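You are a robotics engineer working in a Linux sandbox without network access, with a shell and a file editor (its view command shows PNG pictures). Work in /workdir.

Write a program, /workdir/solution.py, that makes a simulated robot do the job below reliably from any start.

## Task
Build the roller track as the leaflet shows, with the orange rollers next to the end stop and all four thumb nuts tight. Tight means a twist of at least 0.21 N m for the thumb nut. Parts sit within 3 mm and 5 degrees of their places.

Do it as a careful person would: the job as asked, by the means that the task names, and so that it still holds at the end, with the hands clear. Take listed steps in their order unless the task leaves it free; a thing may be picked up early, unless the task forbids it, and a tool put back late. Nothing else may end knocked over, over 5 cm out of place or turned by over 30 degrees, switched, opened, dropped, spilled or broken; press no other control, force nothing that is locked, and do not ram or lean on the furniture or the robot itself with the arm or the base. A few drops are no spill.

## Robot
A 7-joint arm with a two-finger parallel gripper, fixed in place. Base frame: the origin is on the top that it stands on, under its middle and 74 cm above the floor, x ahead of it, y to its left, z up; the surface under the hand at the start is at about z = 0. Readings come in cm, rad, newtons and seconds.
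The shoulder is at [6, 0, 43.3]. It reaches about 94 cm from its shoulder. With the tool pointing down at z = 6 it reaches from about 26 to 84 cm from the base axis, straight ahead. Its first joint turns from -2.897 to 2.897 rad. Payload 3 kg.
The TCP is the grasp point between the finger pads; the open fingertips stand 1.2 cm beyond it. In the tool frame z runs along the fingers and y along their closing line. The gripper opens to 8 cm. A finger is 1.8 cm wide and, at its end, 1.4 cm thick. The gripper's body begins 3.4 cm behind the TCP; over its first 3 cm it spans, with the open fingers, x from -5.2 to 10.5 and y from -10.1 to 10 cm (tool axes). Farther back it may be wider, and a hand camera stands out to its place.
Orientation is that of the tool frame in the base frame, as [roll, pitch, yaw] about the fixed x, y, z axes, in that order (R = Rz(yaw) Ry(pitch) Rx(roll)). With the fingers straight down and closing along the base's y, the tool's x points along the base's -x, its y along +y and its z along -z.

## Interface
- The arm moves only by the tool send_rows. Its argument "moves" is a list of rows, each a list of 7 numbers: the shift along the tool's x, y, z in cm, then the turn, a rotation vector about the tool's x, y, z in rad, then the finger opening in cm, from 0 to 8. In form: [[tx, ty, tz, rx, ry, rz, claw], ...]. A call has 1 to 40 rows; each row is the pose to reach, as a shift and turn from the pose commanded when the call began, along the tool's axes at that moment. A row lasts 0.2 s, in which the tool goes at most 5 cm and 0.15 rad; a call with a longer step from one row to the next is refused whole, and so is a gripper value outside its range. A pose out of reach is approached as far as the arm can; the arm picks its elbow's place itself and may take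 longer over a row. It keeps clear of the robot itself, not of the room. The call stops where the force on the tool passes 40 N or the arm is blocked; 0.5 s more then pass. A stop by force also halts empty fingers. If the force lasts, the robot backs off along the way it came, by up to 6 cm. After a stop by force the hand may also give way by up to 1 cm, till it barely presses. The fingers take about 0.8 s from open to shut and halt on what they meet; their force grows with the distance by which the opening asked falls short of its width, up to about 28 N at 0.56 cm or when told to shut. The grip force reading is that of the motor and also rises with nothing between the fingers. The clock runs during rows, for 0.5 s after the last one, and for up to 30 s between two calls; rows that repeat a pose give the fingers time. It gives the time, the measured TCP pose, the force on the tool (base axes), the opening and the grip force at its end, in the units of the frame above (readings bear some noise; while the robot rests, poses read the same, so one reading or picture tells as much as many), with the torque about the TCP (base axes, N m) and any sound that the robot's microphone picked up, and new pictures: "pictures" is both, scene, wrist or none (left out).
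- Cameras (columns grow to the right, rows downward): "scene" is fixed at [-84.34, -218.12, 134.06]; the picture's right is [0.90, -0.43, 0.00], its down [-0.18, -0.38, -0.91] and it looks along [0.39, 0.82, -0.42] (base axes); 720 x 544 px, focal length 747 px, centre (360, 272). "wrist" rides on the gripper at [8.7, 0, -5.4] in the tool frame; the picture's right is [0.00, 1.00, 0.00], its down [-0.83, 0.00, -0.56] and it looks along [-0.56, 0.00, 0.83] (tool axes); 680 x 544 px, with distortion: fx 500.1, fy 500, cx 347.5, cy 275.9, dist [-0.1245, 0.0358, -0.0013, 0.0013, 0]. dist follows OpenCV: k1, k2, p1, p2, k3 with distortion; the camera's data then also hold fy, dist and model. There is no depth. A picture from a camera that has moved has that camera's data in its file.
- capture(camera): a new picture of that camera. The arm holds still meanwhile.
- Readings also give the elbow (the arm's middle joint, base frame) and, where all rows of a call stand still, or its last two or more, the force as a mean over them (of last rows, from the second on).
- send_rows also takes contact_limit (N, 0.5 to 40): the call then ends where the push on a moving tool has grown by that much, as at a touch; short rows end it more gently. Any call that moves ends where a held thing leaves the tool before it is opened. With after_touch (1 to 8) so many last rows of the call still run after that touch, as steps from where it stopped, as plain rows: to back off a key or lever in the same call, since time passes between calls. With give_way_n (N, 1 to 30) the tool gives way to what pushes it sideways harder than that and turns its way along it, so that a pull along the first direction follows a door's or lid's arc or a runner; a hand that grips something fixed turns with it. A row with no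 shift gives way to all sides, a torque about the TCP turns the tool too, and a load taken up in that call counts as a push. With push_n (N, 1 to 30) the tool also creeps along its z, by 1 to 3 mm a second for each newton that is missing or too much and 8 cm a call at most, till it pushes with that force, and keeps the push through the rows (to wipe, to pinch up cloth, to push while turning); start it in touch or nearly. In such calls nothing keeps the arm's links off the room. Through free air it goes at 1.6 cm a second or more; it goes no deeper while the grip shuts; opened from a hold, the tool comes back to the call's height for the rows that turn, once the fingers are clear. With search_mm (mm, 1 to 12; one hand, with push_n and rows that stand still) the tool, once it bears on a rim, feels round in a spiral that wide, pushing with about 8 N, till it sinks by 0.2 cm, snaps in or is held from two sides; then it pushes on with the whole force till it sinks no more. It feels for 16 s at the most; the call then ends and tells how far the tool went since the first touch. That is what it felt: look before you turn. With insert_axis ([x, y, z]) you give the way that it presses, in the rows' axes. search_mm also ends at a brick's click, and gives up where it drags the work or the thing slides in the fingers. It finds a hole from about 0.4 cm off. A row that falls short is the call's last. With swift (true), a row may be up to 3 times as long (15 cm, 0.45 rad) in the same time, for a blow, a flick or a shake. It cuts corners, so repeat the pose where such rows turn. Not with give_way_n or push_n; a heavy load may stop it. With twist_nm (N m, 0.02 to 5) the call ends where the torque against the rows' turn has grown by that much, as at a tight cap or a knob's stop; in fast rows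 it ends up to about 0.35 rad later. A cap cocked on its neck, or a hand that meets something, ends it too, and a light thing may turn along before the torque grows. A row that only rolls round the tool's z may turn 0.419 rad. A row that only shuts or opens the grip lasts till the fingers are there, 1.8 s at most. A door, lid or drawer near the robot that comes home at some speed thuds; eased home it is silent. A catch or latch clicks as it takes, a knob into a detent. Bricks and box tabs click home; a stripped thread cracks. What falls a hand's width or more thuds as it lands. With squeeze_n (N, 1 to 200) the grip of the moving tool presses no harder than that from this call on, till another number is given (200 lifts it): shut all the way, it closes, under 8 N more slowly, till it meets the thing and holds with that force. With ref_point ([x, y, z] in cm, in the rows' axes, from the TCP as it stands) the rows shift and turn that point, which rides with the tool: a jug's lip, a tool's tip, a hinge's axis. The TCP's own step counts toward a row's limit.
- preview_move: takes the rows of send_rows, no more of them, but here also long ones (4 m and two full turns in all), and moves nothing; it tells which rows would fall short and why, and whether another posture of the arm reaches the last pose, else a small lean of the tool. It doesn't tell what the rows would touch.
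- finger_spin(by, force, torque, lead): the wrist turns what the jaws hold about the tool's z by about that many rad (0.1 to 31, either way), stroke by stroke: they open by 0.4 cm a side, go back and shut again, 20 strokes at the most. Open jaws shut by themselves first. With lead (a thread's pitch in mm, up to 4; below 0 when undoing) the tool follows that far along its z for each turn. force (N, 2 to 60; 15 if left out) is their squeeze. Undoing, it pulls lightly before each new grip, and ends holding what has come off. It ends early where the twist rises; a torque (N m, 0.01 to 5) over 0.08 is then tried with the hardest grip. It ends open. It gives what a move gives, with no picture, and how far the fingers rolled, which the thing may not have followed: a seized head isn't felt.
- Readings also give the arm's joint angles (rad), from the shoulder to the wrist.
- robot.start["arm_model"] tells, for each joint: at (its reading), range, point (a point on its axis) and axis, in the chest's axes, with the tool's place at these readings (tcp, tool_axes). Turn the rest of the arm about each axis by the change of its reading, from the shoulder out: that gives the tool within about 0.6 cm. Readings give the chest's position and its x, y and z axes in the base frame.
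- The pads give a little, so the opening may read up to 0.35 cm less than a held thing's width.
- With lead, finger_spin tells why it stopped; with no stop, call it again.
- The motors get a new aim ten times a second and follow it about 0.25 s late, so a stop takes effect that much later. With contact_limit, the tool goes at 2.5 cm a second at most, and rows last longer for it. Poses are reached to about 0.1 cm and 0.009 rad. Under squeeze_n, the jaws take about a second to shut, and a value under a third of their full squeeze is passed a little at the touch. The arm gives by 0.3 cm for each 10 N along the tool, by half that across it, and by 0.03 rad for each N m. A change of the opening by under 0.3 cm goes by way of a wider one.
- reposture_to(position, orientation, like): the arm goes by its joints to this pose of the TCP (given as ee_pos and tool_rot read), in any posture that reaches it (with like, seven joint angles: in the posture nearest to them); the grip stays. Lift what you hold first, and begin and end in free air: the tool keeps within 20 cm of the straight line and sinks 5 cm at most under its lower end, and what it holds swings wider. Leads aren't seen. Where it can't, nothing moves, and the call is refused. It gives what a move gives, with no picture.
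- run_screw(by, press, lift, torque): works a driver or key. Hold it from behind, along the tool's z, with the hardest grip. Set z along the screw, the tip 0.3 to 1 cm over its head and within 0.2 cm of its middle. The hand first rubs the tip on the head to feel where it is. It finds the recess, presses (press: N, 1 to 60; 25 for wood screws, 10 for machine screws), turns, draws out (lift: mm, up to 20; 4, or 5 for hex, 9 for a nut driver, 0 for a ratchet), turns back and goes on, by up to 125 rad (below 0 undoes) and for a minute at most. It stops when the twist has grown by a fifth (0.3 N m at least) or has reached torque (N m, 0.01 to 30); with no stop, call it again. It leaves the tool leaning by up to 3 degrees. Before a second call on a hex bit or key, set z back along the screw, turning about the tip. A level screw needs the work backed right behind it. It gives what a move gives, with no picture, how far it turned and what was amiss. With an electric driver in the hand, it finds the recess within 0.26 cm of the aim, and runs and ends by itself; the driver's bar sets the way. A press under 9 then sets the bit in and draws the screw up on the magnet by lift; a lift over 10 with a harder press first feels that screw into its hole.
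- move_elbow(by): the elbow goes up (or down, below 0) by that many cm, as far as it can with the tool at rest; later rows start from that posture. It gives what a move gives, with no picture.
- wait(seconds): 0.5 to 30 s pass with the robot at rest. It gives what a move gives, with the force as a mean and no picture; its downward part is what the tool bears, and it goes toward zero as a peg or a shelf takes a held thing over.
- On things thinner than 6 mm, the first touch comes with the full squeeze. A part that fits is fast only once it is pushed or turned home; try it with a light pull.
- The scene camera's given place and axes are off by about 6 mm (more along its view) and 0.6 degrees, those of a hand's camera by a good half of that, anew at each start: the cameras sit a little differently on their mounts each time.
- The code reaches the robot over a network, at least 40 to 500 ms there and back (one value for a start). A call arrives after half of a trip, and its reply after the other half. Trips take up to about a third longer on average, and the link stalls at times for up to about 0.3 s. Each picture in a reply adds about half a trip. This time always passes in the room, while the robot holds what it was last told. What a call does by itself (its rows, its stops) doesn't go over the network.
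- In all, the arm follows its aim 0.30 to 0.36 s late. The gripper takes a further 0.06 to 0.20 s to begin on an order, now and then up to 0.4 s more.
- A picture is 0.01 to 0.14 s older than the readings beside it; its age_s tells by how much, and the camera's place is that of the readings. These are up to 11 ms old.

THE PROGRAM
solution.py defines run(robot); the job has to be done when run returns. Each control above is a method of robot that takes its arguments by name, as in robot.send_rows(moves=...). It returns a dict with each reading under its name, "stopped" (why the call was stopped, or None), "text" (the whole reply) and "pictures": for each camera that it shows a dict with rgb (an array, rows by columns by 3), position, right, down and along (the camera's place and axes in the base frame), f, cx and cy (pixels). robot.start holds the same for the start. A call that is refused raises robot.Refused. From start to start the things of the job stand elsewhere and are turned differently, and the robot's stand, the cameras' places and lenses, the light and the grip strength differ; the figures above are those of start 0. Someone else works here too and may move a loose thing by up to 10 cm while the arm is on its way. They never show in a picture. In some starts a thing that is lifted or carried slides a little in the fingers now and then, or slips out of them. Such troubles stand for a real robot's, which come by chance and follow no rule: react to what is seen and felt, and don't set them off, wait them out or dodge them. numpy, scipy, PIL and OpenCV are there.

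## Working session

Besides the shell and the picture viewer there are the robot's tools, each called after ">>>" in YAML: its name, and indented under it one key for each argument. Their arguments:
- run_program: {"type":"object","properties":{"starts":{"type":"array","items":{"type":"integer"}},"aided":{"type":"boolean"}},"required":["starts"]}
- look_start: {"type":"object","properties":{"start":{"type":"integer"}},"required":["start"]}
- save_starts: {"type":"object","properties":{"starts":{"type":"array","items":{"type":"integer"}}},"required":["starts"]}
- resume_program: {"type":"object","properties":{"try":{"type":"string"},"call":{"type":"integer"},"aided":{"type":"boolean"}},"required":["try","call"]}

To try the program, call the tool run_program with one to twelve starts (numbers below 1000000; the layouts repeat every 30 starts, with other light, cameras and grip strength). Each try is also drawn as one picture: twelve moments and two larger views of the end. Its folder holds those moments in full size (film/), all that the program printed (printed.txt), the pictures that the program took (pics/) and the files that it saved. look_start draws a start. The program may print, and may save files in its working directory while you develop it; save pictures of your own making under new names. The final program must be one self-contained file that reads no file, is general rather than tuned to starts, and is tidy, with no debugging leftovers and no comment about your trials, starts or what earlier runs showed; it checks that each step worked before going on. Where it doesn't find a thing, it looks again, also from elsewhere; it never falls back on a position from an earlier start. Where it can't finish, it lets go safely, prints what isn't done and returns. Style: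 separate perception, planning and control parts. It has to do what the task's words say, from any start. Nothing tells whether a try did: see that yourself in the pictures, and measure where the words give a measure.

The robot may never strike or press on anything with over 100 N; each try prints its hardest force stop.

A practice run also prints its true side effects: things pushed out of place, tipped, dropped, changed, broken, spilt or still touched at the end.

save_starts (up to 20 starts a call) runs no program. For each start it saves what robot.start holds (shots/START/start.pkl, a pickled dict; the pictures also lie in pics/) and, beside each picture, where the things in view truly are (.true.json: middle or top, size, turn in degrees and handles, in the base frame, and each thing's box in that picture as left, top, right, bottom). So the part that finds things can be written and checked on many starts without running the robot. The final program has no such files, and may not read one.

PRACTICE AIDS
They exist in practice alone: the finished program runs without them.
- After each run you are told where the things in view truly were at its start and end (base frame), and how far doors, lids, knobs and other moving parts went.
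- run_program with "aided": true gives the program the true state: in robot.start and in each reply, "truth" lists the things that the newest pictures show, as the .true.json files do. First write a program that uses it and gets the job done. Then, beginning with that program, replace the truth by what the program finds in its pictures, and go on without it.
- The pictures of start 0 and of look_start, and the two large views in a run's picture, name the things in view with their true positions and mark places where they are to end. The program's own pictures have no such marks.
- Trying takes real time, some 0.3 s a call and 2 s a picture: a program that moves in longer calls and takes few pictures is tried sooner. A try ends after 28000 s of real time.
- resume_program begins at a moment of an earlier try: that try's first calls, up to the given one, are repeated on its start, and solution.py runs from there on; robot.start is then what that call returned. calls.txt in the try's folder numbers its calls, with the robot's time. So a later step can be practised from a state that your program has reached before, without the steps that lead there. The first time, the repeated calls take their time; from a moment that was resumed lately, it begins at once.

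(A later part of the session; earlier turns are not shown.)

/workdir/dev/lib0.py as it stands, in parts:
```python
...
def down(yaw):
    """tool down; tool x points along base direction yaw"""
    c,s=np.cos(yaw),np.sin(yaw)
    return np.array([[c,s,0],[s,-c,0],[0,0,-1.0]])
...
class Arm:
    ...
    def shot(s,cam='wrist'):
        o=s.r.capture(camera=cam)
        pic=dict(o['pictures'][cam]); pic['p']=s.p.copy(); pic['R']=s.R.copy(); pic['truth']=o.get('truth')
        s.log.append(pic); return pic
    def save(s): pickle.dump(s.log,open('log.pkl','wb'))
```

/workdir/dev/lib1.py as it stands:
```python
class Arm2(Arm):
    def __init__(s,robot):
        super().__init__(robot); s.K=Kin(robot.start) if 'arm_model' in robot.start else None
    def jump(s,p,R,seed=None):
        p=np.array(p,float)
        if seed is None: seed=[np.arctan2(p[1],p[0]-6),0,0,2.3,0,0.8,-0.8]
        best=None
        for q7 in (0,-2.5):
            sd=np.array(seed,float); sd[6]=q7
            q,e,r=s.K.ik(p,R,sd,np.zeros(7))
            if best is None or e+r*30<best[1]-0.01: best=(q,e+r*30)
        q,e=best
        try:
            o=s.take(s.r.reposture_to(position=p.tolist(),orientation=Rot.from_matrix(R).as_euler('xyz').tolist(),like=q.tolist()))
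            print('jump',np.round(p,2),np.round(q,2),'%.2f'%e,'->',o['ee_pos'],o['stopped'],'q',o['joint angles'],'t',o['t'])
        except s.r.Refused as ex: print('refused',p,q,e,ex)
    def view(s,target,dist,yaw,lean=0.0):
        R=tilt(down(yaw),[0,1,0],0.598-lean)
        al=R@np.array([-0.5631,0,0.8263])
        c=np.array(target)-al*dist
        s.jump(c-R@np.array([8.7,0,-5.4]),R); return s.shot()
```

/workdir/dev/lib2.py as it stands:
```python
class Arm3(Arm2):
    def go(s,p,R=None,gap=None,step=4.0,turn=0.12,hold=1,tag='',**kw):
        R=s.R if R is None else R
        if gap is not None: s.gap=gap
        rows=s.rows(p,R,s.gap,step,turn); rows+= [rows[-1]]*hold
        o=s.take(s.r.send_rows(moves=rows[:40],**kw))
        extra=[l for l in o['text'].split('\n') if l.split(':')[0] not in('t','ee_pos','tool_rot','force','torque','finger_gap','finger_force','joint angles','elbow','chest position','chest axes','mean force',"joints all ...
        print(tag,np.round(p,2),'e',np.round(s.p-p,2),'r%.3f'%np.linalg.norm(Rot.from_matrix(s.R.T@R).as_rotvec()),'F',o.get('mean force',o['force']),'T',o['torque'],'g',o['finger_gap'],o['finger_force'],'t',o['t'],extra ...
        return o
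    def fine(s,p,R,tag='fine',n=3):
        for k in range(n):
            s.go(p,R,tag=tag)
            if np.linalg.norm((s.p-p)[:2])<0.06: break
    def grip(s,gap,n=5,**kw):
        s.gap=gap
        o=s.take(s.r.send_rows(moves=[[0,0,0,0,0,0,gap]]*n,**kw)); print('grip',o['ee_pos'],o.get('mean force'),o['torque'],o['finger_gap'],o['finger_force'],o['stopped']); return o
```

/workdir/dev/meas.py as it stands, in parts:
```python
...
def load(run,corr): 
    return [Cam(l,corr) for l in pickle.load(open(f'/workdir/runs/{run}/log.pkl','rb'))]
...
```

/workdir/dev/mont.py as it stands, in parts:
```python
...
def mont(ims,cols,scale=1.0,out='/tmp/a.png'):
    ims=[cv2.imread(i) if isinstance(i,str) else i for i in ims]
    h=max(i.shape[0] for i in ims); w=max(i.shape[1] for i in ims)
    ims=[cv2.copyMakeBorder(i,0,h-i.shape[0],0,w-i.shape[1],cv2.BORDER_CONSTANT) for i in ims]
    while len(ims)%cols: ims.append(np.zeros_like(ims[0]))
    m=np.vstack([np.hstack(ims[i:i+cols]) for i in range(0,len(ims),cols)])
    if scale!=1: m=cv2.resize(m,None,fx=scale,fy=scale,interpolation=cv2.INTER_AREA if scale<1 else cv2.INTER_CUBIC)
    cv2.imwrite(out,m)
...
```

>>> run_program:
  starts: [3]

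```text
start 3: the program ran to its end; ended at 87 s after 65 calls; force stops 1, the hardest at 40 N; side effects: track stop is still touched; picture: runs/007_start3/film.png
truly, at the start (base frame, cm): steel roller middle [40.5, 34.7, 2.4], turned -90.0 degrees; steel roller middle [40.5, 25.9, 2.4], turned -90.0 degrees; steel roller middle [40.5, 21.4, 2.4], turned -90.0 degrees; steel roller middle [40.5, 17.1, 2.4], turned -90.0 degrees; steel roller middle [40.5, -39.3, 2.4], turned -90.0 degrees; steel roller middle [40.5, -48.1, 2.4], turned -90.0 degrees; steel roller middle [40.5, -52.5, 2.4], turned -90.0 degrees; brake roller middle [40.5, 30.2, 2.4], turned -90.0 degrees; brake roller middle [40.5, -43.8, 2.4], turned -90.0 degrees; red end stop middle [25.5, -44.6, 4.4], turned 0.0 degrees; yellow guide bar middle [17.2, -16.0, 0.9], turned -82.0 degrees; yellow guide bar middle [28.0, -8.7, 0.9], turned 89.0 degrees; thumb nut middle [20.6, 34.2, 0.8], turned 102.0 degrees; thumb nut middle [20.1, 16.9, 0.8], turned 79.0 degrees; thumb nut middle [17.2, 11.3, 0.8], turned 65.0 degrees; thumb nut middle [28.0, 15.8, 0.8], turned 81.0 degrees
truly, at the end (base frame, cm): steel roller middle [40.5, 34.7, 2.4], turned -90.0 degrees; steel roller middle [40.5, 25.9, 2.4], turned -90.0 degrees; steel roller middle [40.5, 21.4, 2.4], turned 90.0 degrees; steel roller middle [40.1, 7.8, 4.2], turned -90.0 degrees; steel roller middle [40.5, -39.3, 2.4], turned -90.0 degrees; steel roller middle [40.5, -48.1, 2.4], turned -90.0 degrees; steel roller middle [40.5, -52.5, 2.4], turned -90.0 degrees; brake roller middle [40.5, 30.2, 2.4], turned -90.0 degrees; brake roller middle [40.5, -43.8, 2.4], turned -90.0 degrees; red end stop middle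 [45.0, 1.0, 12.8], turned -90.0 degrees; yellow guide bar middle [17.2, -16.0, 0.9], turned -82.0 degrees; yellow guide bar middle [28.0, -8.7, 0.9], turned 89.0 degrees; thumb nut middle [20.6, 34.2, 0.8], turned 102.0 degrees; thumb nut middle [20.1, 16.9, 0.8], turned 79.0 degrees; thumb nut middle [17.2, 11.3, 0.8], turned 65.0 degrees; thumb nut middle [28.0, 15.8, 0.8], turned 81.0 degrees
3.03 0.0 t 56.1 
 [ 25.45 -44.6    7.1 ] e [-0.03 -0.02 -0.07] r0.003 F [0.3, -1.3, 0.3] T [-0.02, -0.01, 0.03] g 3.03 0.0 t 58.5 
grip [25.44, -44.62, 7.04] [0.37, 0.03, 0.09] [-0.02, 0.02, -0.01] 0.57 20.8 None
lift [ 25.45 -44.6   17.  ] e [0.   0.08 0.02] r0.006 F [-0.5, -0.1, -0.8] T [-0.01, -0.04, 0.0] g 0.57 21.5 t 62.3 
grip [25.46, -44.53, 17.01] [-0.12, 0.2, -0.65] [-0.02, -0.04, -0.01] 0.57 20.7 None
 [ 39.95 -32.25  17.  ] e [ 0.   -0.05 -0.01] r0.005 F [-0.4, 0.6, -0.7] T [-0.01, -0.02, 0.04] g 0.57 21.0 t 67.4 
fine [ 39.95 -32.25  12.3 ] e [-0.02 -0.13 -0.02] r0.008 F [-0.3, 0.2, -1.1] T [-0.02, 0.03, 0.0] g 0.57 20.1 t 68.8 
fine [ 39.95 -32.25  12.3 ] e [ 0.01 -0.06  0.03] r0.009 F [-0.1, 0.0, -0.6] T [-0.01, -0.01, 0.0] g 0.57 20.8 t 69.9 
fine [ 39.95 -32.25  12.3 ] e [ 0.11  0.05 -0.09] r0.006 F [-0.7, 0.8, -1.0] T [0.03, -0.02, 0.02] g 0.57 20.8 t 71.1 
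insert [ 39.95 -32.25   8.2 ] e [0.   0.04 0.27] r0.005 F [-0.1, -1.4, 0.2] T [-0.04, 0.0, 0.03] g 0.57 21.0 t 75.1 ["stopped in row 15: the force on the tool changed by as much as was asked; the commanded pose now lies on the row's line, as far along as the tool got"]
grip [39.95, -32.21, 8.47] [0.16, -0.16, 0.24] [0.04, 0.02, 0.02] 1.97 0.2 None
 [ 39.95 -32.25  20.  ] e [-0.11 -0.18 -0.32] r0.003 F [0.2, 0.0, -0.6] T [-0.02, 0.03, 0.01] g 0.59 21.0 t 78.9 
 [48  1 16] e [0.11 0.17 0.5 ] r0.004 F [-0.1, -0.3, -0.4] T [-0.03, -0.03, -0.04] g 0.59 21.0 t 81.7 
 [48.   1.   7.5] e [0.06 0.17 4.34] r0.003 F [0.9, -0.5, -0.2] T [-0.03, 0.02, -0.02] g 0.6 20.9 t 82.9 ['stops so far: 1, the hardest at 40 N', 'stopped in row 4: the force on the tool passed its limit at 40 N (the readings are from after the stop); the commanded pose is now the measured one']
poke [53.   1.   7.5] e [-4.74  0.15  4.35] r0.004 F [0.4, -0.2, 0.0] T [-0.02, -0.02, -0.01] g 0.6 20.8 t 84.3 ['stops so far: 1, the hardest at 40 N', "stopped in row 3: the force on the tool changed by as much as was asked; the commanded pose now lies on the row's line, as far along as the tool got"]
poke [55.   1.   7.5] e [-6.74  0.15  4.35] r0.004 F [0.3, 0.1, 0.3] T [-0.01, -0.03, -0.02] g 0.6 20.7 t 85.5 ['stops so far: 1, the hardest at 40 N', "stopped in row 2: the force on the tool changed by as much as was asked; the commanded pose now lies on the row's line, as far along as the tool got"]
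 [45  1 16] e [-0.04  0.   -0.09] r0.006 F [0.3, 0.6, -1.1] T [0.01, 0.04, 0.01] g 0.6 21.3 t 87.0 ['stops so far: 1, the hardest at 40 N']
```

```bash
cd /workdir; head -36 runs/007_start3/printed.txt | cut -c1-190; python3 -c "
from dev.meas import *
L=pickle.load(open('runs/007_start3/log.pkl','rb'))
mont([L[i]['rgb'][:,:,::-1] for i in (0,1,2,3,4,6,11,12,13)],3,0.8)"
```

```text
jump [40.5 17.  20. ] [0.46 0.04 0.   2.77 0.   0.32 0.46] 0.00 -> [40.48, 16.95, 20.03] None q [0.606, 0.044, -0.145, 2.775, 0.026, 0.325, 0.436] t 1.5
 [40.45 17.1  12.  ] e [ 0.02  0.07 -0.11] r0.002 F [1.0, -0.6, 0.1] T [-0.01, -0.01, 0.01] g 3.11 0.0 t 3.0 
fine [40.45 17.1   5.5 ] e [ 0.11 -0.1   0.18] r0.002 F [0.7, -0.2, 0.3] T [-0.02, 0.01, 0.01] g 3.11 0.1 t 4.4 
fine [40.45 17.1   5.5 ] e [-0.05  0.01 -0.03] r0.007 F [0.2, -0.4, 0.7] T [-0.01, -0.01, 0.02] g 3.11 0.0 t 5.6 
down [40.45 17.1   2.4 ] e [-0.05  0.03 -0.02] r0.003 F [1.5, -2.4, 0.9] T [0.05, -0.05, -0.05] g 3.07 0.1 t 8.1 
grip [40.35, 17.11, 2.37] [0.96, -2.68, 0.22] [0.0, -0.03, 0.04] 2.74 21.6 None
lift [40.45 17.1  12.  ] e [ 0.2   0.02 -0.15] r0.010 F [-0.4, 0.2, -0.9] T [-0.01, -0.01, -0.01] g 2.74 21.0 t 11.7 
grip [40.65, 17.13, 11.85] [-0.21, -0.08, -1.33] [0.0, 0.02, -0.01] 2.74 20.9 None
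 [39.95  7.85 12.  ] e [-0.07 -0.02  0.18] r0.004 F [0.0, 0.0, -1.6] T [-0.02, 0.01, 0.03] g 2.74 20.6 t 14.8 
fine [39.95  7.85  6.2 ] e [-0.14  0.02  0.15] r0.004 F [0.3, 0.0, -0.6] T [0.02, 0.02, 0.01] g 2.74 21.2 t 16.1 
fine [39.95  7.85  6.2 ] e [ 0.01  0.07 -0.08] r0.004 F [0.1, 0.5, -1.8] T [-0.01, 0.01, -0.01] g 2.74 20.6 t 17.3 
fine [39.95  7.85  6.2 ] e [ 0.1   0.02 -0.02] r0.005 F [-0.5, 0.2, -1.7] T [-0.06, 0.01, 0.01] g 2.74 21.0 t 18.4 
insert [39.95  7.85  4.  ] e [ 0.02 -0.06  0.16] r0.004 F [-0.3, -0.5, -1.5] T [-0.02, -0.01, 0.04] g 2.74 21.2 t 21.1 ["stopped in row 9: the force on the tool changed by as much as was ask
grip [39.96, 7.78, 4.16] [0.23, 0.07, -0.01] [0.02, 0.01, 0.02] 3.23 0.2 None
up [39.95  7.85 12.  ] e [-0.02 -0.1  -0.1 ] r0.005 F [0.3, -0.4, 0.2] T [0.03, 0.01, 0.0] g 3.23 0.1 t 25.0 
 [40.45 21.4  12.  ] e [-0.05  0.21  0.23] r0.004 F [0.0, -0.8, -0.3] T [0.03, -0.01, 0.01] g 3.17 0.0 t 26.8 
fine [40.45 21.4   5.5 ] e [-0.02 -0.03 -0.12] r0.006 F [-0.3, -0.1, -0.7] T [-0.04, 0.01, -0.01] g 3.17 0.1 t 28.1 
down [40.45 21.4   2.4 ] e [ 0.08 -0.11  0.  ] r0.003 F [-0.4, -0.2, -0.5] T [0.03, 0.0, -0.01] g 3.17 0.0 t 30.4 
grip [40.51, 21.33, 2.39] [0.09, 0.54, 0.38] [0.03, -0.12, -0.02] 2.73 20.9 None
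lift [40.45 21.4  12.  ] e [0.   0.11 0.02] r0.003 F [-0.1, -0.4, -0.1] T [-0.03, 0.02, 0.0] g 0.0 14.7 t 34.8 ['stopped in row 4: the held thing left the tool; the commanded pose is now the
grip [40.44, 21.51, 12.01] [-0.26, 0.21, 0.16] [0.01, 0.03, -0.02] 0.0 15.0 None
 [39.95  3.25 12.  ] e [-0.04  0.1  -0.01] r0.003 F [1.4, -0.4, -0.3] T [-0.01, 0.01, -0.02] g 0.0 14.8 t 38.3 
fine [40.15  3.25  6.2 ] e [ 0.01 -0.04  0.07] r0.004 F [-1.2, 0.7, -0.4] T [0.0, 0.04, 0.0] g 0.0 14.9 t 39.6 
insert [40.15  3.25  4.  ] e [ 0.05 -0.04 -0.09] r0.006 F [0.7, -0.4, -0.2] T [0.02, -0.02, 0.01] g 0.0 14.9 t 42.3 
grip [40.19, 3.21, 3.91] [-0.11, 0.06, -0.06] [0.0, 0.02, -0.01] 3.2 0.0 None
up [39.95  3.25 12.  ] e [-0.05 -0.11 -0.03] r0.003 F [-0.4, 0.2, 0.6] T [-0.01, 0.0, 0.02] g 3.2 0.1 t 46.2 
 [ 38 -20  22] e [0.18 0.26 0.15] r0.003 F [0.1, -0.1, -0.2] T [0.01, 0.01, -0.03] g 3.2 0.0 t 48.6 
 [ 25.5 -44.6  18. ] e [-0.28 -0.07  0.06] r0.002 F [0.4, 0.3, 0.3] T [0.01, -0.03, -0.01] g 3.03 0.0 t 52.3 
fine [ 25.45 -44.6   10.  ] e [-0.05  0.06  0.06] r0.003 F [0.8, 0.6, 0.6] T [0.0, 0.0, 0.01] g 3.03 0.1 t 53.9 
fine [ 25.45 -44.6   10.  ] e [ 0.06 -0.05 -0.02] r0.006 F [0.8, 0.0, -0.8] T [0.03, 0.0, 0.0] g 3.03 0.1 t 55.0 
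fine [ 25.45 -44.6   10.  ] e [-0.05  0.    0.01] r0.003 F [-0.6, 0.6, 0.3] T [0.01, -0.01, 0.0] g 3.03 0.0 t 56.1 
 [ 25.45 -44.6    7.1 ] e [-0.03 -0.02 -0.07] r0.003 F [0.3, -1.3, 0.3] T [-0.02, -0.01, 0.03] g 3.03 0.0 t 58.5 
grip [25.44, -44.62, 7.04] [0.37, 0.03, 0.09] [-0.02, 0.02, -0.01] 0.57 20.8 None
lift [ 25.45 -44.6   17.  ] e [0.   0.08 0.02] r0.006 F [-0.5, -0.1, -0.8] T [-0.01, -0.04, 0.0] g 0.57 21.5 t 62.3 
grip [25.46, -44.53, 17.01] [-0.12, 0.2, -0.65] [-0.02, -0.04, -0.01] 0.57 20.7 None
 [ 39.95 -32.25  17.  ] e [ 0.   -0.05 -0.01] r0.005 F [-0.4, 0.6, -0.7] T [-0.01, -0.02, 0.04] g 0.57 21.0 t 67.4 
```

View /tmp/a.png

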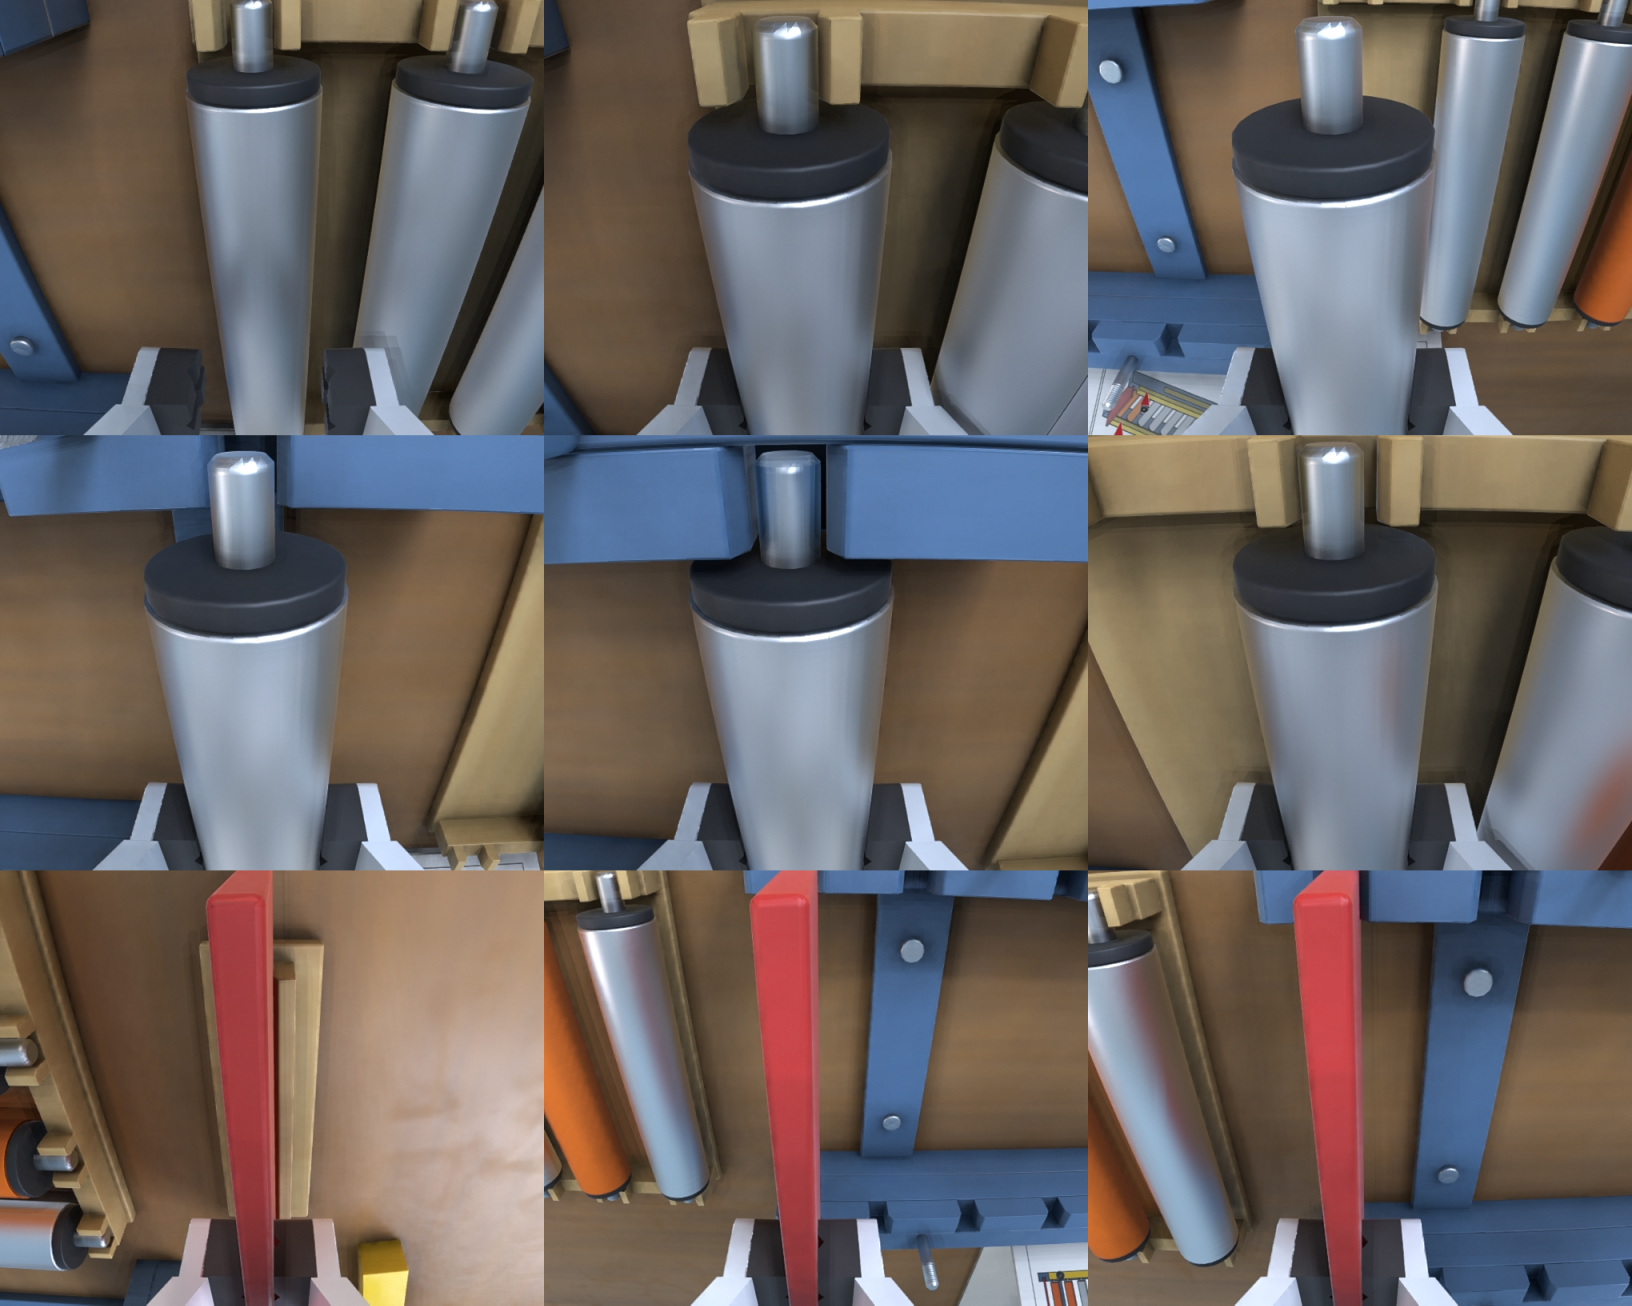

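```bash
cd /workdir; cat dev/lib0.py dev/kin.py dev/lib1.py dev/lib2.py > solution.py; cat >> solution.py <<'E'
def run(robot):
    a=Arm3(robot); pi=np.pi; D=down(pi); A=np.array
    a.jump([40.5,10,20],D)
    a.go(A([48,1,16]),D,gap=0); a.go(A([48,1,7.5]),D); a.shot('scene')
    a.go(A([53,1,7.5]),D,step=.3,contact_limit=3,tag='poke'); a.shot('scene')
    a.go(A([55,1,7.5]),D,step=.3,contact_limit=3,tag='poke'); a.shot('scene')
    a.go(A([45,1,16]),D); a.shot()
    # nut straight on a bare stud is not the job; bar end first
    S=down(np.radians(98))
    a.go(A([35,-25,20]),down(np.radians(140)),gap=4.5)
    c=A([17.2,-16.0,0]); d=A([np.cos(np.radians(-82)),np.sin(np.radians(-82)),0])
    g=c+d*13
    a.jump(g+[3,-3,14],S); a.go(g+[0,0,6],S); a.shot(); a.shot('scene')
    a.go(g+[0,0,1.45],S,step=.5,contact_limit=8); a.grip(0); a.shot(); a.shot('scene')
    a.go(g+[0,0,3.0],S,step=.5); a.grip(0); a.shot();  a.shot('scene')
    a.go(g+[0,0,6.0],S,step=.5); a.grip(0); a.shot();  a.shot('scene')
    a.go(g+[0,0,1.45],S,step=.5,contact_limit=8); a.grip(4.5)
    a.go(g+[0,0,10],S)
    a.save()
E
```

```text
(no output)
```

>>> run_program:
  starts: [3]

```text
start 3: the program ran to its end; ended at 40 s after 30 calls; force stops 0; side effects: none; picture: runs/008_start3/film.png
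truly, at the start (base frame, cm): steel roller middle [40.5, 34.7, 2.4], turned -90.0 degrees; steel roller middle [40.5, 25.9, 2.4], turned -90.0 degrees; steel roller middle [40.5, 21.4, 2.4], turned -90.0 degrees; steel roller middle [40.5, 17.1, 2.4], turned -90.0 degrees; steel roller middle [40.5, -39.3, 2.4], turned -90.0 degrees; steel roller middle [40.5, -48.1, 2.4], turned -90.0 degrees; steel roller middle [40.5, -52.5, 2.4], turned -90.0 degrees; brake roller middle [40.5, 30.2, 2.4], turned -90.0 degrees; brake roller middle [40.5, -43.8, 2.4], turned -90.0 degrees; red end stop middle [25.5, -44.6, 4.4], turned 0.0 degrees; yellow guide bar middle [17.2, -16.0, 0.9], turned -82.0 degrees; yellow guide bar middle [28.0, -8.7, 0.9], turned 89.0 degrees; thumb nut middle [20.6, 34.2, 0.8], turned 102.0 degrees; thumb nut middle [20.1, 16.9, 0.8], turned 79.0 degrees; thumb nut middle [17.2, 11.3, 0.8], turned 65.0 degrees; thumb nut middle [28.0, 15.8, 0.8], turned 81.0 degrees
truly, at the end (base frame, cm): steel roller middle [40.5, 34.7, 2.4], turned -90.0 degrees; steel roller middle [40.5, 25.9, 2.4], turned -90.0 degrees; steel roller middle [40.5, 21.4, 2.4], turned -90.0 degrees; steel roller middle [40.5, 17.1, 2.4], turned -90.0 degrees; steel roller middle [40.5, -39.3, 2.4], turned -90.0 degrees; steel roller middle [40.5, -48.1, 2.4], turned -90.0 degrees; steel roller middle [40.5, -52.5, 2.4], turned -90.0 degrees; brake roller middle [40.5, 30.2, 2.4], turned -90.0 degrees; brake roller middle [40.5, -43.8, 2.4], turned -90.0 degrees; red end stop middle [25.5, -44.6, 4.4], turned 0.0 degrees; yellow guide bar middle [17.2, -16.3, 0.9], turned -81.0 degrees; yellow guide bar middle [28.0, -8.7, 0.9], turned 89.0 degrees; thumb nut middle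 [20.6, 34.2, 0.8], turned 102.0 degrees; thumb nut middle [20.1, 16.9, 0.8], turned 79.0 degrees; thumb nut middle [17.2, 11.3, 0.8], turned 65.0 degrees
ump [40.5 10.  20. ] [ 0.28 -0.01  0.    2.85  0.    0.3   0.28] 0.00 -> [40.51, 9.99, 20.03] None q [0.351, -0.01, -0.07, 2.852, 0.002, 0.3, 0.278] t 1.8
 [48  1 16] e [ 0.1   0.   -0.13] r0.004 F [-0.3, -0.2, 0.3] T [0.01, 0.01, -0.02] g 0.0 15.5 t 3.5 
 [48.   1.   7.5] e [-0.05  0.14  0.1 ] r0.002 F [0.6, 0.6, 0.1] T [-0.02, 0.0, 0.02] g 0.0 15.3 t 5.1 
poke [53.   1.   7.5] e [-0.18 -0.13  0.04] r0.006 F [-0.1, -0.5, -0.3] T [-0.03, 0.0, 0.0] g 0.0 14.7 t 9.6 ["stopped in row 18: the force on the tool changed by as much as was asked; the commanded pose now lies on the row's line, as far along as the tool got"]
poke [55.   1.   7.5] e [-1.07 -0.02  0.06] r0.008 F [0.4, 0.2, 0.0] T [0.0, -0.03, 0.0] g 0.0 15.5 t 11.7 ["stopped in row 7: the force on the tool changed by as much as was asked; the commanded pose now lies on the row's line, as far along as the tool got"]
 [45  1 16] e [-0.09  0.06 -0.08] r0.006 F [0.2, -0.1, -0.9] T [0.03, 0.01, 0.04] g 0.0 15.0 t 13.6 
 [ 35 -25  20] e [ 0.05 -0.02  0.12] r0.006 F [0.3, 0.5, -0.3] T [-0.01, -0.01, 0.0] g 4.52 0.1 t 16.4 
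jump [ 22.01 -31.87  14.  ] [-1.11  0.23  0.    2.82 -0.    0.09  0.33] 0.00 -> [21.99, -31.95, 14.03] None q [-1.079, 0.229, -0.019, 2.822, 0.031, 0.091, 0.302] t 18.7
 [ 19.01 -28.87   6.  ] e [-0.05 -0.06 -0.04] r0.003 F [-0.4, 0.0, 0.0] T [-0.01, -0.02, 0.01] g 4.52 0.1 t 20.2 
 [ 19.01 -28.87   1.45] e [0.14 0.15 0.01] r0.006 F [0.2, 0.3, -1.0] T [-0.03, 0.0, 0.0] g 4.52 0.0 t 23.5 
grip [19.15, -28.71, 1.46] [-0.11, -0.03, 0.43] [0.13, 0.04, 0.02] 2.18 20.9 None
 [ 19.01 -28.87   3.  ] e [-0.08  0.    0.06] r0.006 F [0.0, -0.1, -1.8] T [-0.16, -0.01, 0.01] g 2.18 21.1 t 28.1 
grip [18.93, -28.87, 3.05] [-0.14, 0.02, -1.2] [-0.17, -0.02, 0.0] 2.18 21.3 None
 [ 19.01 -28.87   6.  ] e [ 0.04  0.03 -0.06] r0.006 F [0.5, 0.4, 0.4] T [-0.01, -0.04, -0.01] g 0.0 14.9 t 32.3 
grip [19.05, -28.85, 5.96] [0.58, 0.25, 0.23] [-0.02, 0.02, -0.04] 0.0 15.1 stopped in row 1: the held thing left the tool; the commanded pose is now the measured one
 [ 19.01 -28.87   1.45] e [ 0.1  -0.05  1.56] r0.005 F [0.3, -0.2, 1.0] T [0.03, 0.0, -0.01] g 0.0 15.1 t 35.8 ["stopped in row 9: the force on the tool changed by as much as was asked; the commanded pose now lies on the row's line, as far along as the tool got"]
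grip [18.99, -28.88, 3.05] [-0.05, -0.05, 0.15] [-0.03, -0.01, 0.01] 4.45 0.0 None
 [ 19.01 -28.87  10.  ] e [-0.06  0.07 -0.13] r0.006 F [-0.1, 0.0, 0.6] T [0.02, 0.02, -0.04] g 4.45 0.1 t 39.5
```

```bash
cd /workdir; python3 -c "
from dev.meas import *
L=pickle.load(open('runs/008_start3/log.pkl','rb'))
im=[l['rgb'][:,:,::-1] for l in L]
s0=cv2.imread('runs/008_start3/pics/000_scene.png')
d=lambda a,b: np.clip(cv2.absdiff(a,b).astype(int)*3,0,255).astype(np.uint8)
mont([im[2],d(im[5],s0),im[4],im[6],im[8],im[9],im[10],im[11],im[3]],3,0.8)"
```

```text
(no output)
```

View /tmp/a.png

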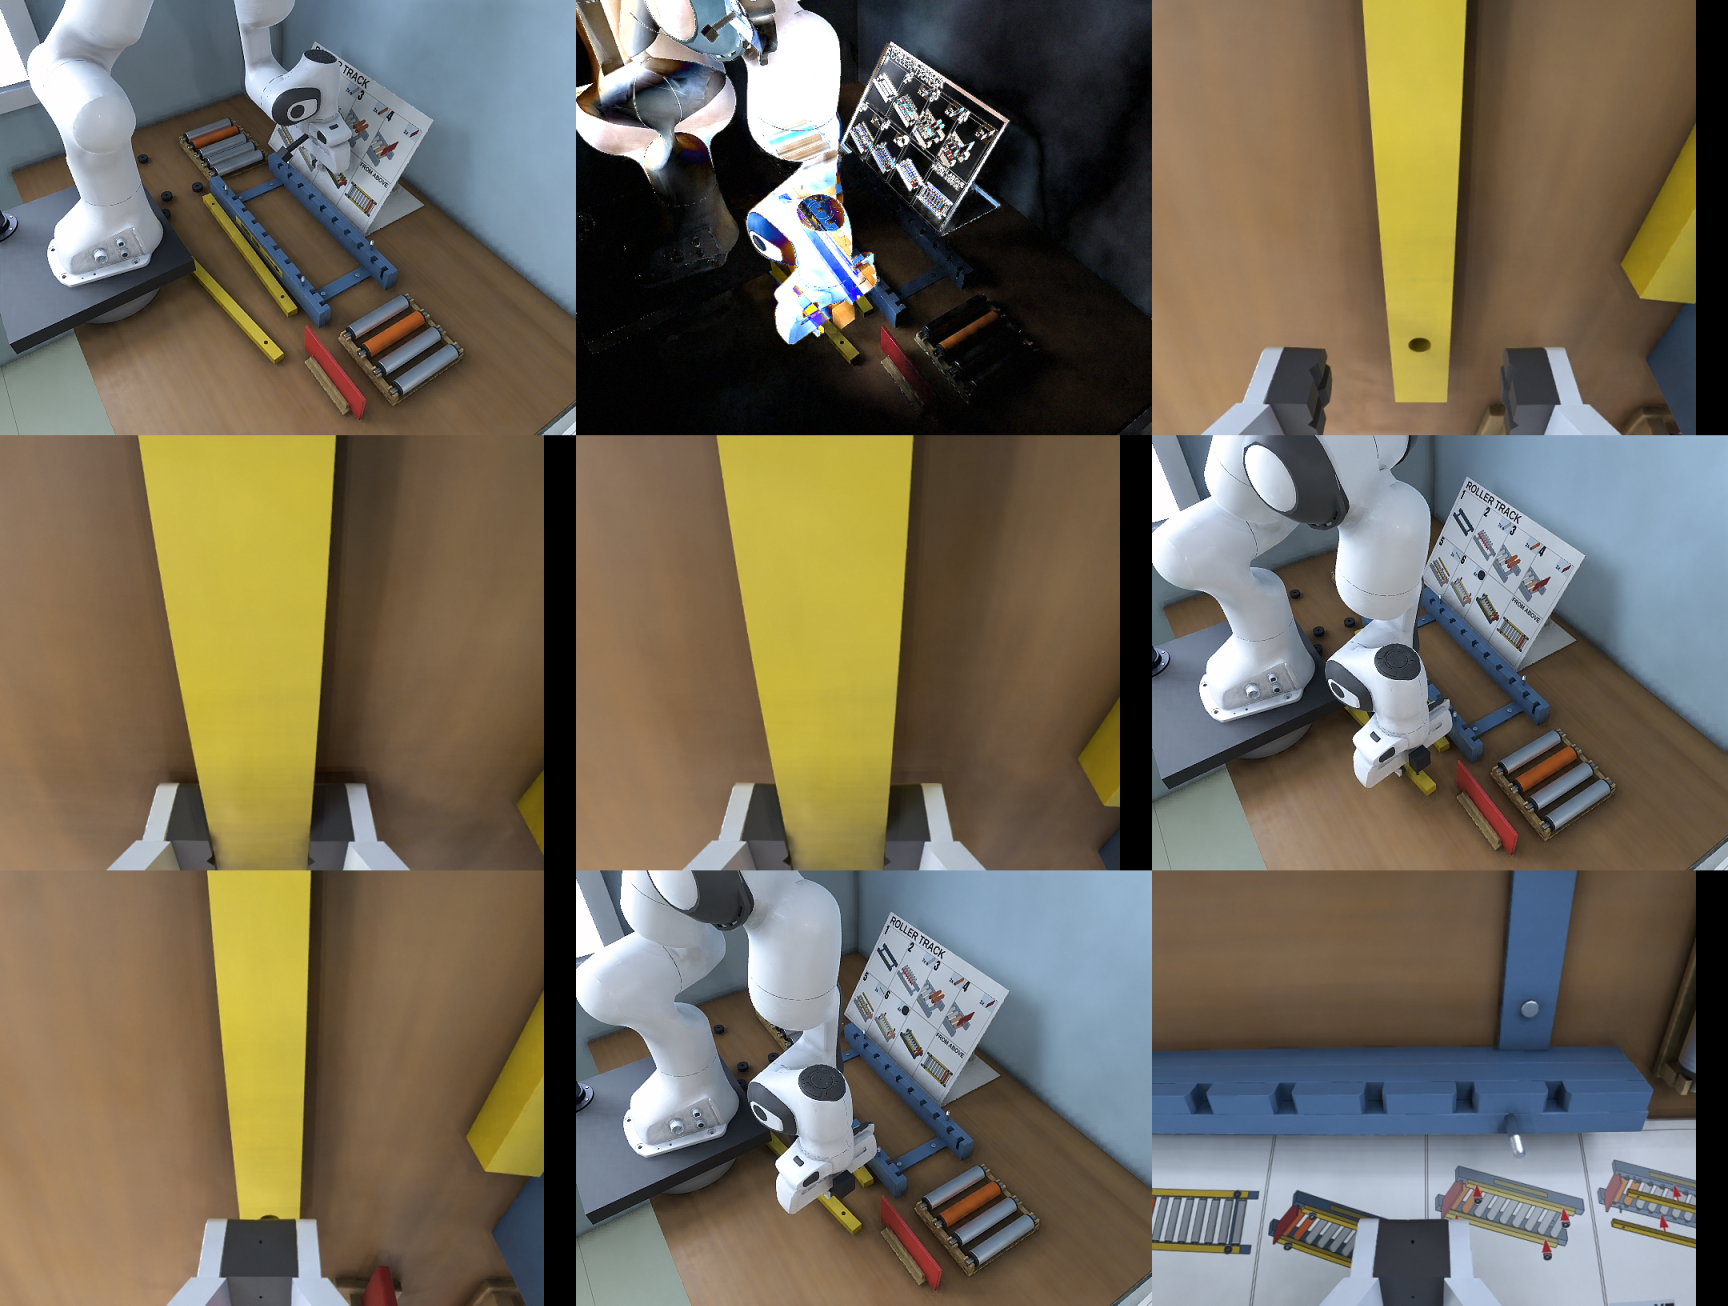

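```bash
cd /workdir; cat dev/lib0.py dev/kin.py dev/lib1.py dev/lib2.py > solution.py; cat >> solution.py <<'E'
import io,contextlib
def run(robot):
    a=Arm3(robot); pi=np.pi; D=down(pi); A=np.array
    stud=A([48.65,-26.65,7.8])
    a.jump([40.5,-20,20],D)
    def probe(R,x,y):
        with contextlib.redirect_stdout(io.StringIO()):
            p=stud-R@A([x,y,0])
            a.go(A([p[0],p[1],9.5]),R,gap=0); a.fine(A([p[0],p[1],5.0]),R,n=2)
            o=a.go(A([p[0],p[1],1.9]),R,step=.2,contact_limit=3)
            t=a.R.T@(stud-a.p)
            a.go(A([p[0],p[1],9.5]),R)
        print(x,y,np.round(t,2),'hit' if o['stopped'] else 'free')
    R=down(pi/2)   # tool y = +x
    for x,y in [(0,5),(-1.5,5),(-2.5,5),(-3.2,5),(-4,5),(-5,5),(1.5,5),(2.5,5),(3.2,5),(4,5),(0,8),(0,9.3),(0,9.9),(0,10.5),(-2,9.3),(-3,9.3),(-4,9),(2,9.3),(3,9.3)]: probe(R,x,y)
    R=down(pi)
    for x,y in [(-3.5,0),(-4.2,0),(-5,0),(-5.8,0),(-4.2,2.5)]: probe(R,x,y)
    R=down(-pi/2)
    for x,y in [(0,-8),(0,-9.3),(0,-9.9),(0,-10.5)]: probe(R,x,y)
    R=down(-0.0)
    for x,y in [(4,0),(6,0),(7.5,0),(8.7,0),(10,0),(11,0),(8.7,1.6)]: probe(R,x,y)
E
```

```text
(no output)
```

>>> run_program:
  starts: [3]

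```text
start 3: the program ran to its end; ended at 292 s after 169 calls; force stops 2, the hardest at 40 N; side effects: none; picture: runs/009_start3/film.png
truly, at the start (base frame, cm): steel roller middle [40.5, 34.7, 2.4], turned -90.0 degrees; steel roller middle [40.5, 25.9, 2.4], turned -90.0 degrees; steel roller middle [40.5, 21.4, 2.4], turned -90.0 degrees; steel roller middle [40.5, 17.1, 2.4], turned -90.0 degrees; steel roller middle [40.5, -39.3, 2.4], turned -90.0 degrees; steel roller middle [40.5, -48.1, 2.4], turned -90.0 degrees; steel roller middle [40.5, -52.5, 2.4], turned -90.0 degrees; brake roller middle [40.5, 30.2, 2.4], turned -90.0 degrees; brake roller middle [40.5, -43.8, 2.4], turned -90.0 degrees; red end stop middle [25.5, -44.6, 4.4], turned 0.0 degrees; yellow guide bar middle [17.2, -16.0, 0.9], turned -82.0 degrees; yellow guide bar middle [28.0, -8.7, 0.9], turned 89.0 degrees; thumb nut middle [20.6, 34.2, 0.8], turned 102.0 degrees; thumb nut middle [20.1, 16.9, 0.8], turned 79.0 degrees; thumb nut middle [17.2, 11.3, 0.8], turned 65.0 degrees; thumb nut middle [28.0, 15.8, 0.8], turned 81.0 degrees
truly, at the end (base frame, cm): steel roller middle [40.5, 34.7, 2.4], turned -90.0 degrees; steel roller middle [40.5, 25.9, 2.4], turned -90.0 degrees; steel roller middle [40.5, 21.4, 2.4], turned -90.0 degrees; steel roller middle [40.5, 17.1, 2.4], turned -90.0 degrees; steel roller middle [40.5, -39.3, 2.4], turned -90.0 degrees; steel roller middle [40.5, -48.1, 2.4], turned -90.0 degrees; steel roller middle [40.5, -52.5, 2.4], turned -90.0 degrees; brake roller middle [40.5, 30.2, 2.4], turned -90.0 degrees; brake roller middle [40.5, -43.8, 2.4], turned -90.0 degrees; red end stop middle [25.5, -44.6, 4.4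], turned 0.0 degrees; yellow guide bar middle [17.2, -16.0, 0.9], turned -82.0 degrees; yellow guide bar middle [28.0, -8.7, 0.9], turned 89.0 degrees; thumb nut middle [20.6, 34.2, 0.8], turned 102.0 degrees; thumb nut middle [20.1, 16.9, 0.8], turned 79.0 degrees; thumb nut middle [17.2, 11.3, 0.8], turned 65.0 degrees; thumb nut middle [28.0, 15.8, 0.8], turned 81.0 degrees
jump [ 40.5 -20.   20. ] [-0.53  0.07 -0.    2.73  0.    0.34 -0.53] 0.00 -> [40.47, -20.07, 20.01] None q [-0.468, 0.075, -0.056, 2.73, 0.016, 0.339, -0.539] t 3.0
0 5 [-0.06  5.14 -3.42] hit
-1.5 5 [-1.55  4.94 -3.43] hit
-2.5 5 [-2.62  5.06 -5.82] free
-3.2 5 [-3.17  4.93 -5.8 ] free
-4 5 [-3.96  5.02 -5.95] free
-5 5 [-4.95  5.03 -5.9 ] free
1.5 5 [ 1.52  5.06 -3.48] hit
2.5 5 [ 2.34  5.06 -5.68] hit
3.2 5 [ 3.1   4.91 -5.94] free
4 5 [ 4.06  5.09 -5.9 ] free
0 8 [ 0.05  7.97 -3.36] hit
0 9.3 [ 0.06  9.22 -3.41] hit
0 9.9 [-0.07  9.75 -3.53] hit
0 10.5 [-0.04 10.55 -3.48] hit
-2 9.3 [-2.02  9.3  -4.66] hit
-3 9.3 [-3.   9.3 -6. ] free
-4 9 [-4.12  8.98 -5.91] free
2 9.3 [ 2.01  9.3  -3.71] hit
3 9.3 [ 3.01  9.21 -5.95] free
-3.5 0 [-3.55 -0.05 -4.47] hit
-4.2 0 [-4.19 -0.03 -4.49] hit
-5 0 [-4.94  0.02 -4.5 ] hit
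-5.8 0 [-5.76 -0.19 -5.84] free
-4.2 2.5 [-4.3   2.58 -5.67] hit
0 -8 [-0.05 -8.   -3.4 ] hit
0 -9.3 [ 0.22 -9.24 -3.39] hit
0 -9.9 [ 0.02 -9.78 -3.37] hit
0 -10.5 [  0.03 -10.39  -3.55] hit
4 0 [ 3.98  0.04 -5.71] hit
6 0 [ 6.02 -0.02 -5.78] free
7.5 0 [ 7.57 -0.03 -5.91] free
8.7 0 [ 8.54  0.09 -5.44] hit
10 0 [ 9.92 -0.08 -5.22] hit
11 0 [11.04 -0.07 -5.86] free
8.7 1.6 [ 8.76  1.72 -5.95] free
```

```bash
cd /workdir; grep -v "send_rows$" runs/009_start3/calls.txt | head; ls runs/009_start3/film
```

```text
1 3.0 s reposture_to
00_0s.png
01_18s.png
02_36s.png
03_60s.png
04_87s.png
05_103s.png
06_122s.png
07_148s.png
08_174s.png
09_218s.png
10_259s.png
11_292s.png
```

View /workdir/runs/009_start3/film.png

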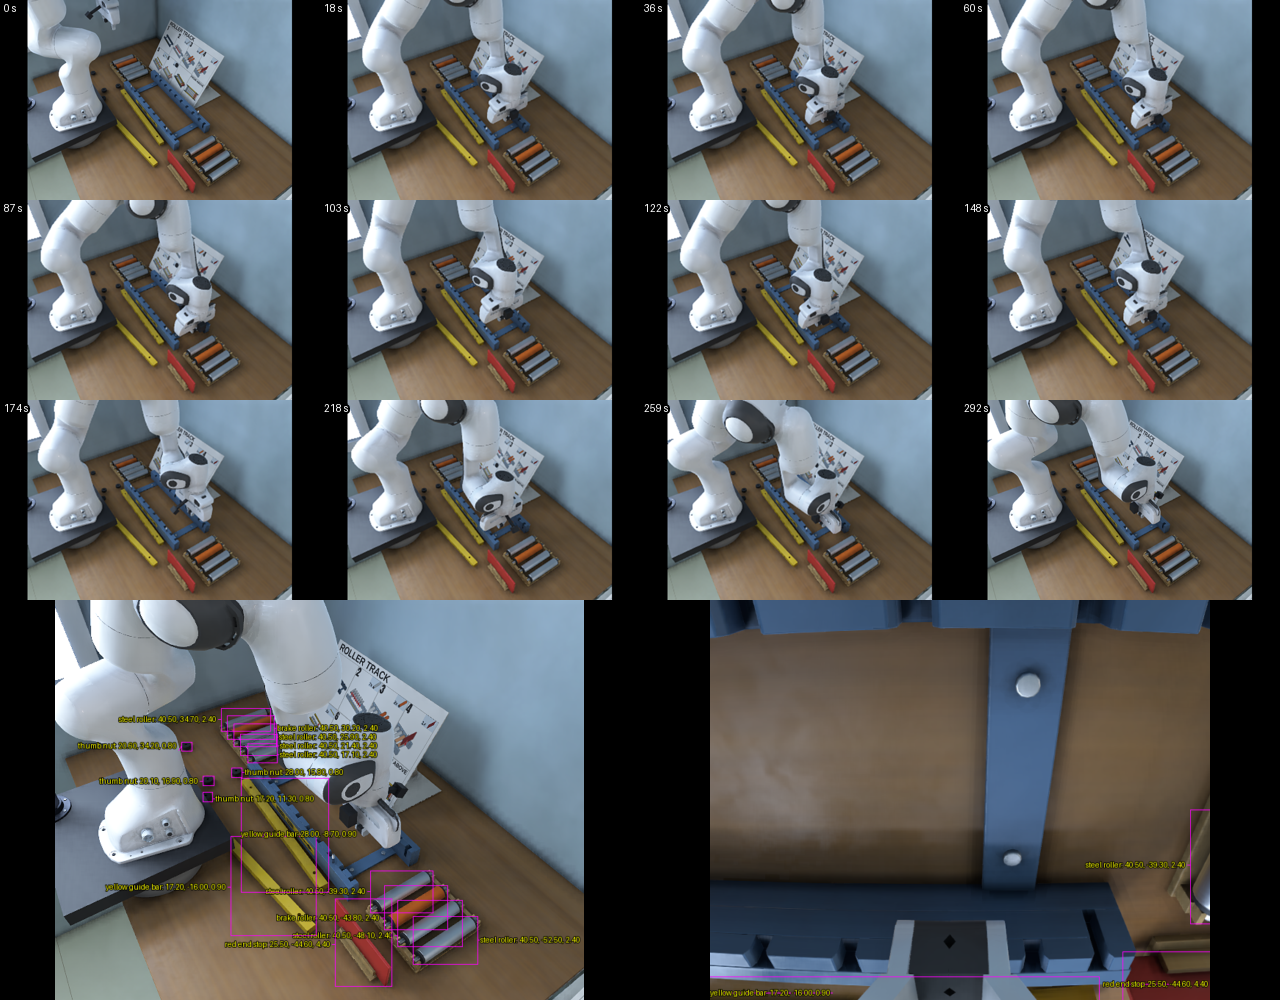

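```bash
cd /workdir; python3 - <<'E'
s=open('solution.py').read()
s=s.replace("with contextlib.redirect_stdout(io.StringIO()):","buf=io.StringIO()\n        with contextlib.redirect_stdout(buf):")
s=s.replace("        print(x,y,np.round(t,2),'hit' if o['stopped'] else 'free')","        if 'passed its limit' in buf.getvalue(): print(x,y,buf.getvalue())")
open('solution.py','w').write(s)
E
```

```text
(no output)
```

>>> run_program:
  starts: [3]

```text
start 3: the program ran to its end; ended at 295 s after 171 calls; force stops 0; side effects: none; picture: runs/010_start3/film.png
truly, at the start (base frame, cm): steel roller middle [40.5, 34.7, 2.4], turned -90.0 degrees; steel roller middle [40.5, 25.9, 2.4], turned -90.0 degrees; steel roller middle [40.5, 21.4, 2.4], turned -90.0 degrees; steel roller middle [40.5, 17.1, 2.4], turned -90.0 degrees; steel roller middle [40.5, -39.3, 2.4], turned -90.0 degrees; steel roller middle [40.5, -48.1, 2.4], turned -90.0 degrees; steel roller middle [40.5, -52.5, 2.4], turned -90.0 degrees; brake roller middle [40.5, 30.2, 2.4], turned -90.0 degrees; brake roller middle [40.5, -43.8, 2.4], turned -90.0 degrees; red end stop middle [25.5, -44.6, 4.4], turned 0.0 degrees; yellow guide bar middle [17.2, -16.0, 0.9], turned -82.0 degrees; yellow guide bar middle [28.0, -8.7, 0.9], turned 89.0 degrees; thumb nut middle [20.6, 34.2, 0.8], turned 102.0 degrees; thumb nut middle [20.1, 16.9, 0.8], turned 79.0 degrees; thumb nut middle [17.2, 11.3, 0.8], turned 65.0 degrees; thumb nut middle [28.0, 15.8, 0.8], turned 81.0 degrees
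truly, at the end (base frame, cm): steel roller middle [40.5, 34.7, 2.4], turned -90.0 degrees; steel roller middle [40.5, 25.9, 2.4], turned -90.0 degrees; steel roller middle [40.5, 21.4, 2.4], turned -90.0 degrees; steel roller middle [40.5, 17.1, 2.4], turned -90.0 degrees; steel roller middle [40.5, -39.3, 2.4], turned -90.0 degrees; steel roller middle [40.5, -48.1, 2.4], turned -90.0 degrees; steel roller middle [40.5, -52.5, 2.4], turned -90.0 degrees; brake roller middle [40.5, 30.2, 2.4], turned -90.0 degrees; brake roller middle [40.5, -43.8, 2.4], turned -90.0 degrees; red end stop middle [25.5, -44.6, 4.4], turned 0.0 degrees; yellow guide bar middle [17.2, -16.0, 0.9], turned -82.0 degrees; yellow guide bar middle [28.0, -8.7, 0.9], turned 89.0 degrees; thumb nut middle [20.6, 34.2, 0.8], turned 102.0 degrees; thumb nut middle [20.1, 16.9, 0.8], turned 79.0 degrees; thumb nut middle [17.2, 11.3, 0.8], turned 65.0 degrees; thumb nut middle [28.0, 15.8, 0.8], turned 81.0 degrees
jump [ 40.5 -20.   20. ] [-0.53  0.07 -0.    2.73  0.    0.34 -0.53] 0.00 -> [40.53, -20.01, 20.01] None q [-0.478, 0.075, -0.044, 2.73, 0.012, 0.339, -0.536] t 3.1
```

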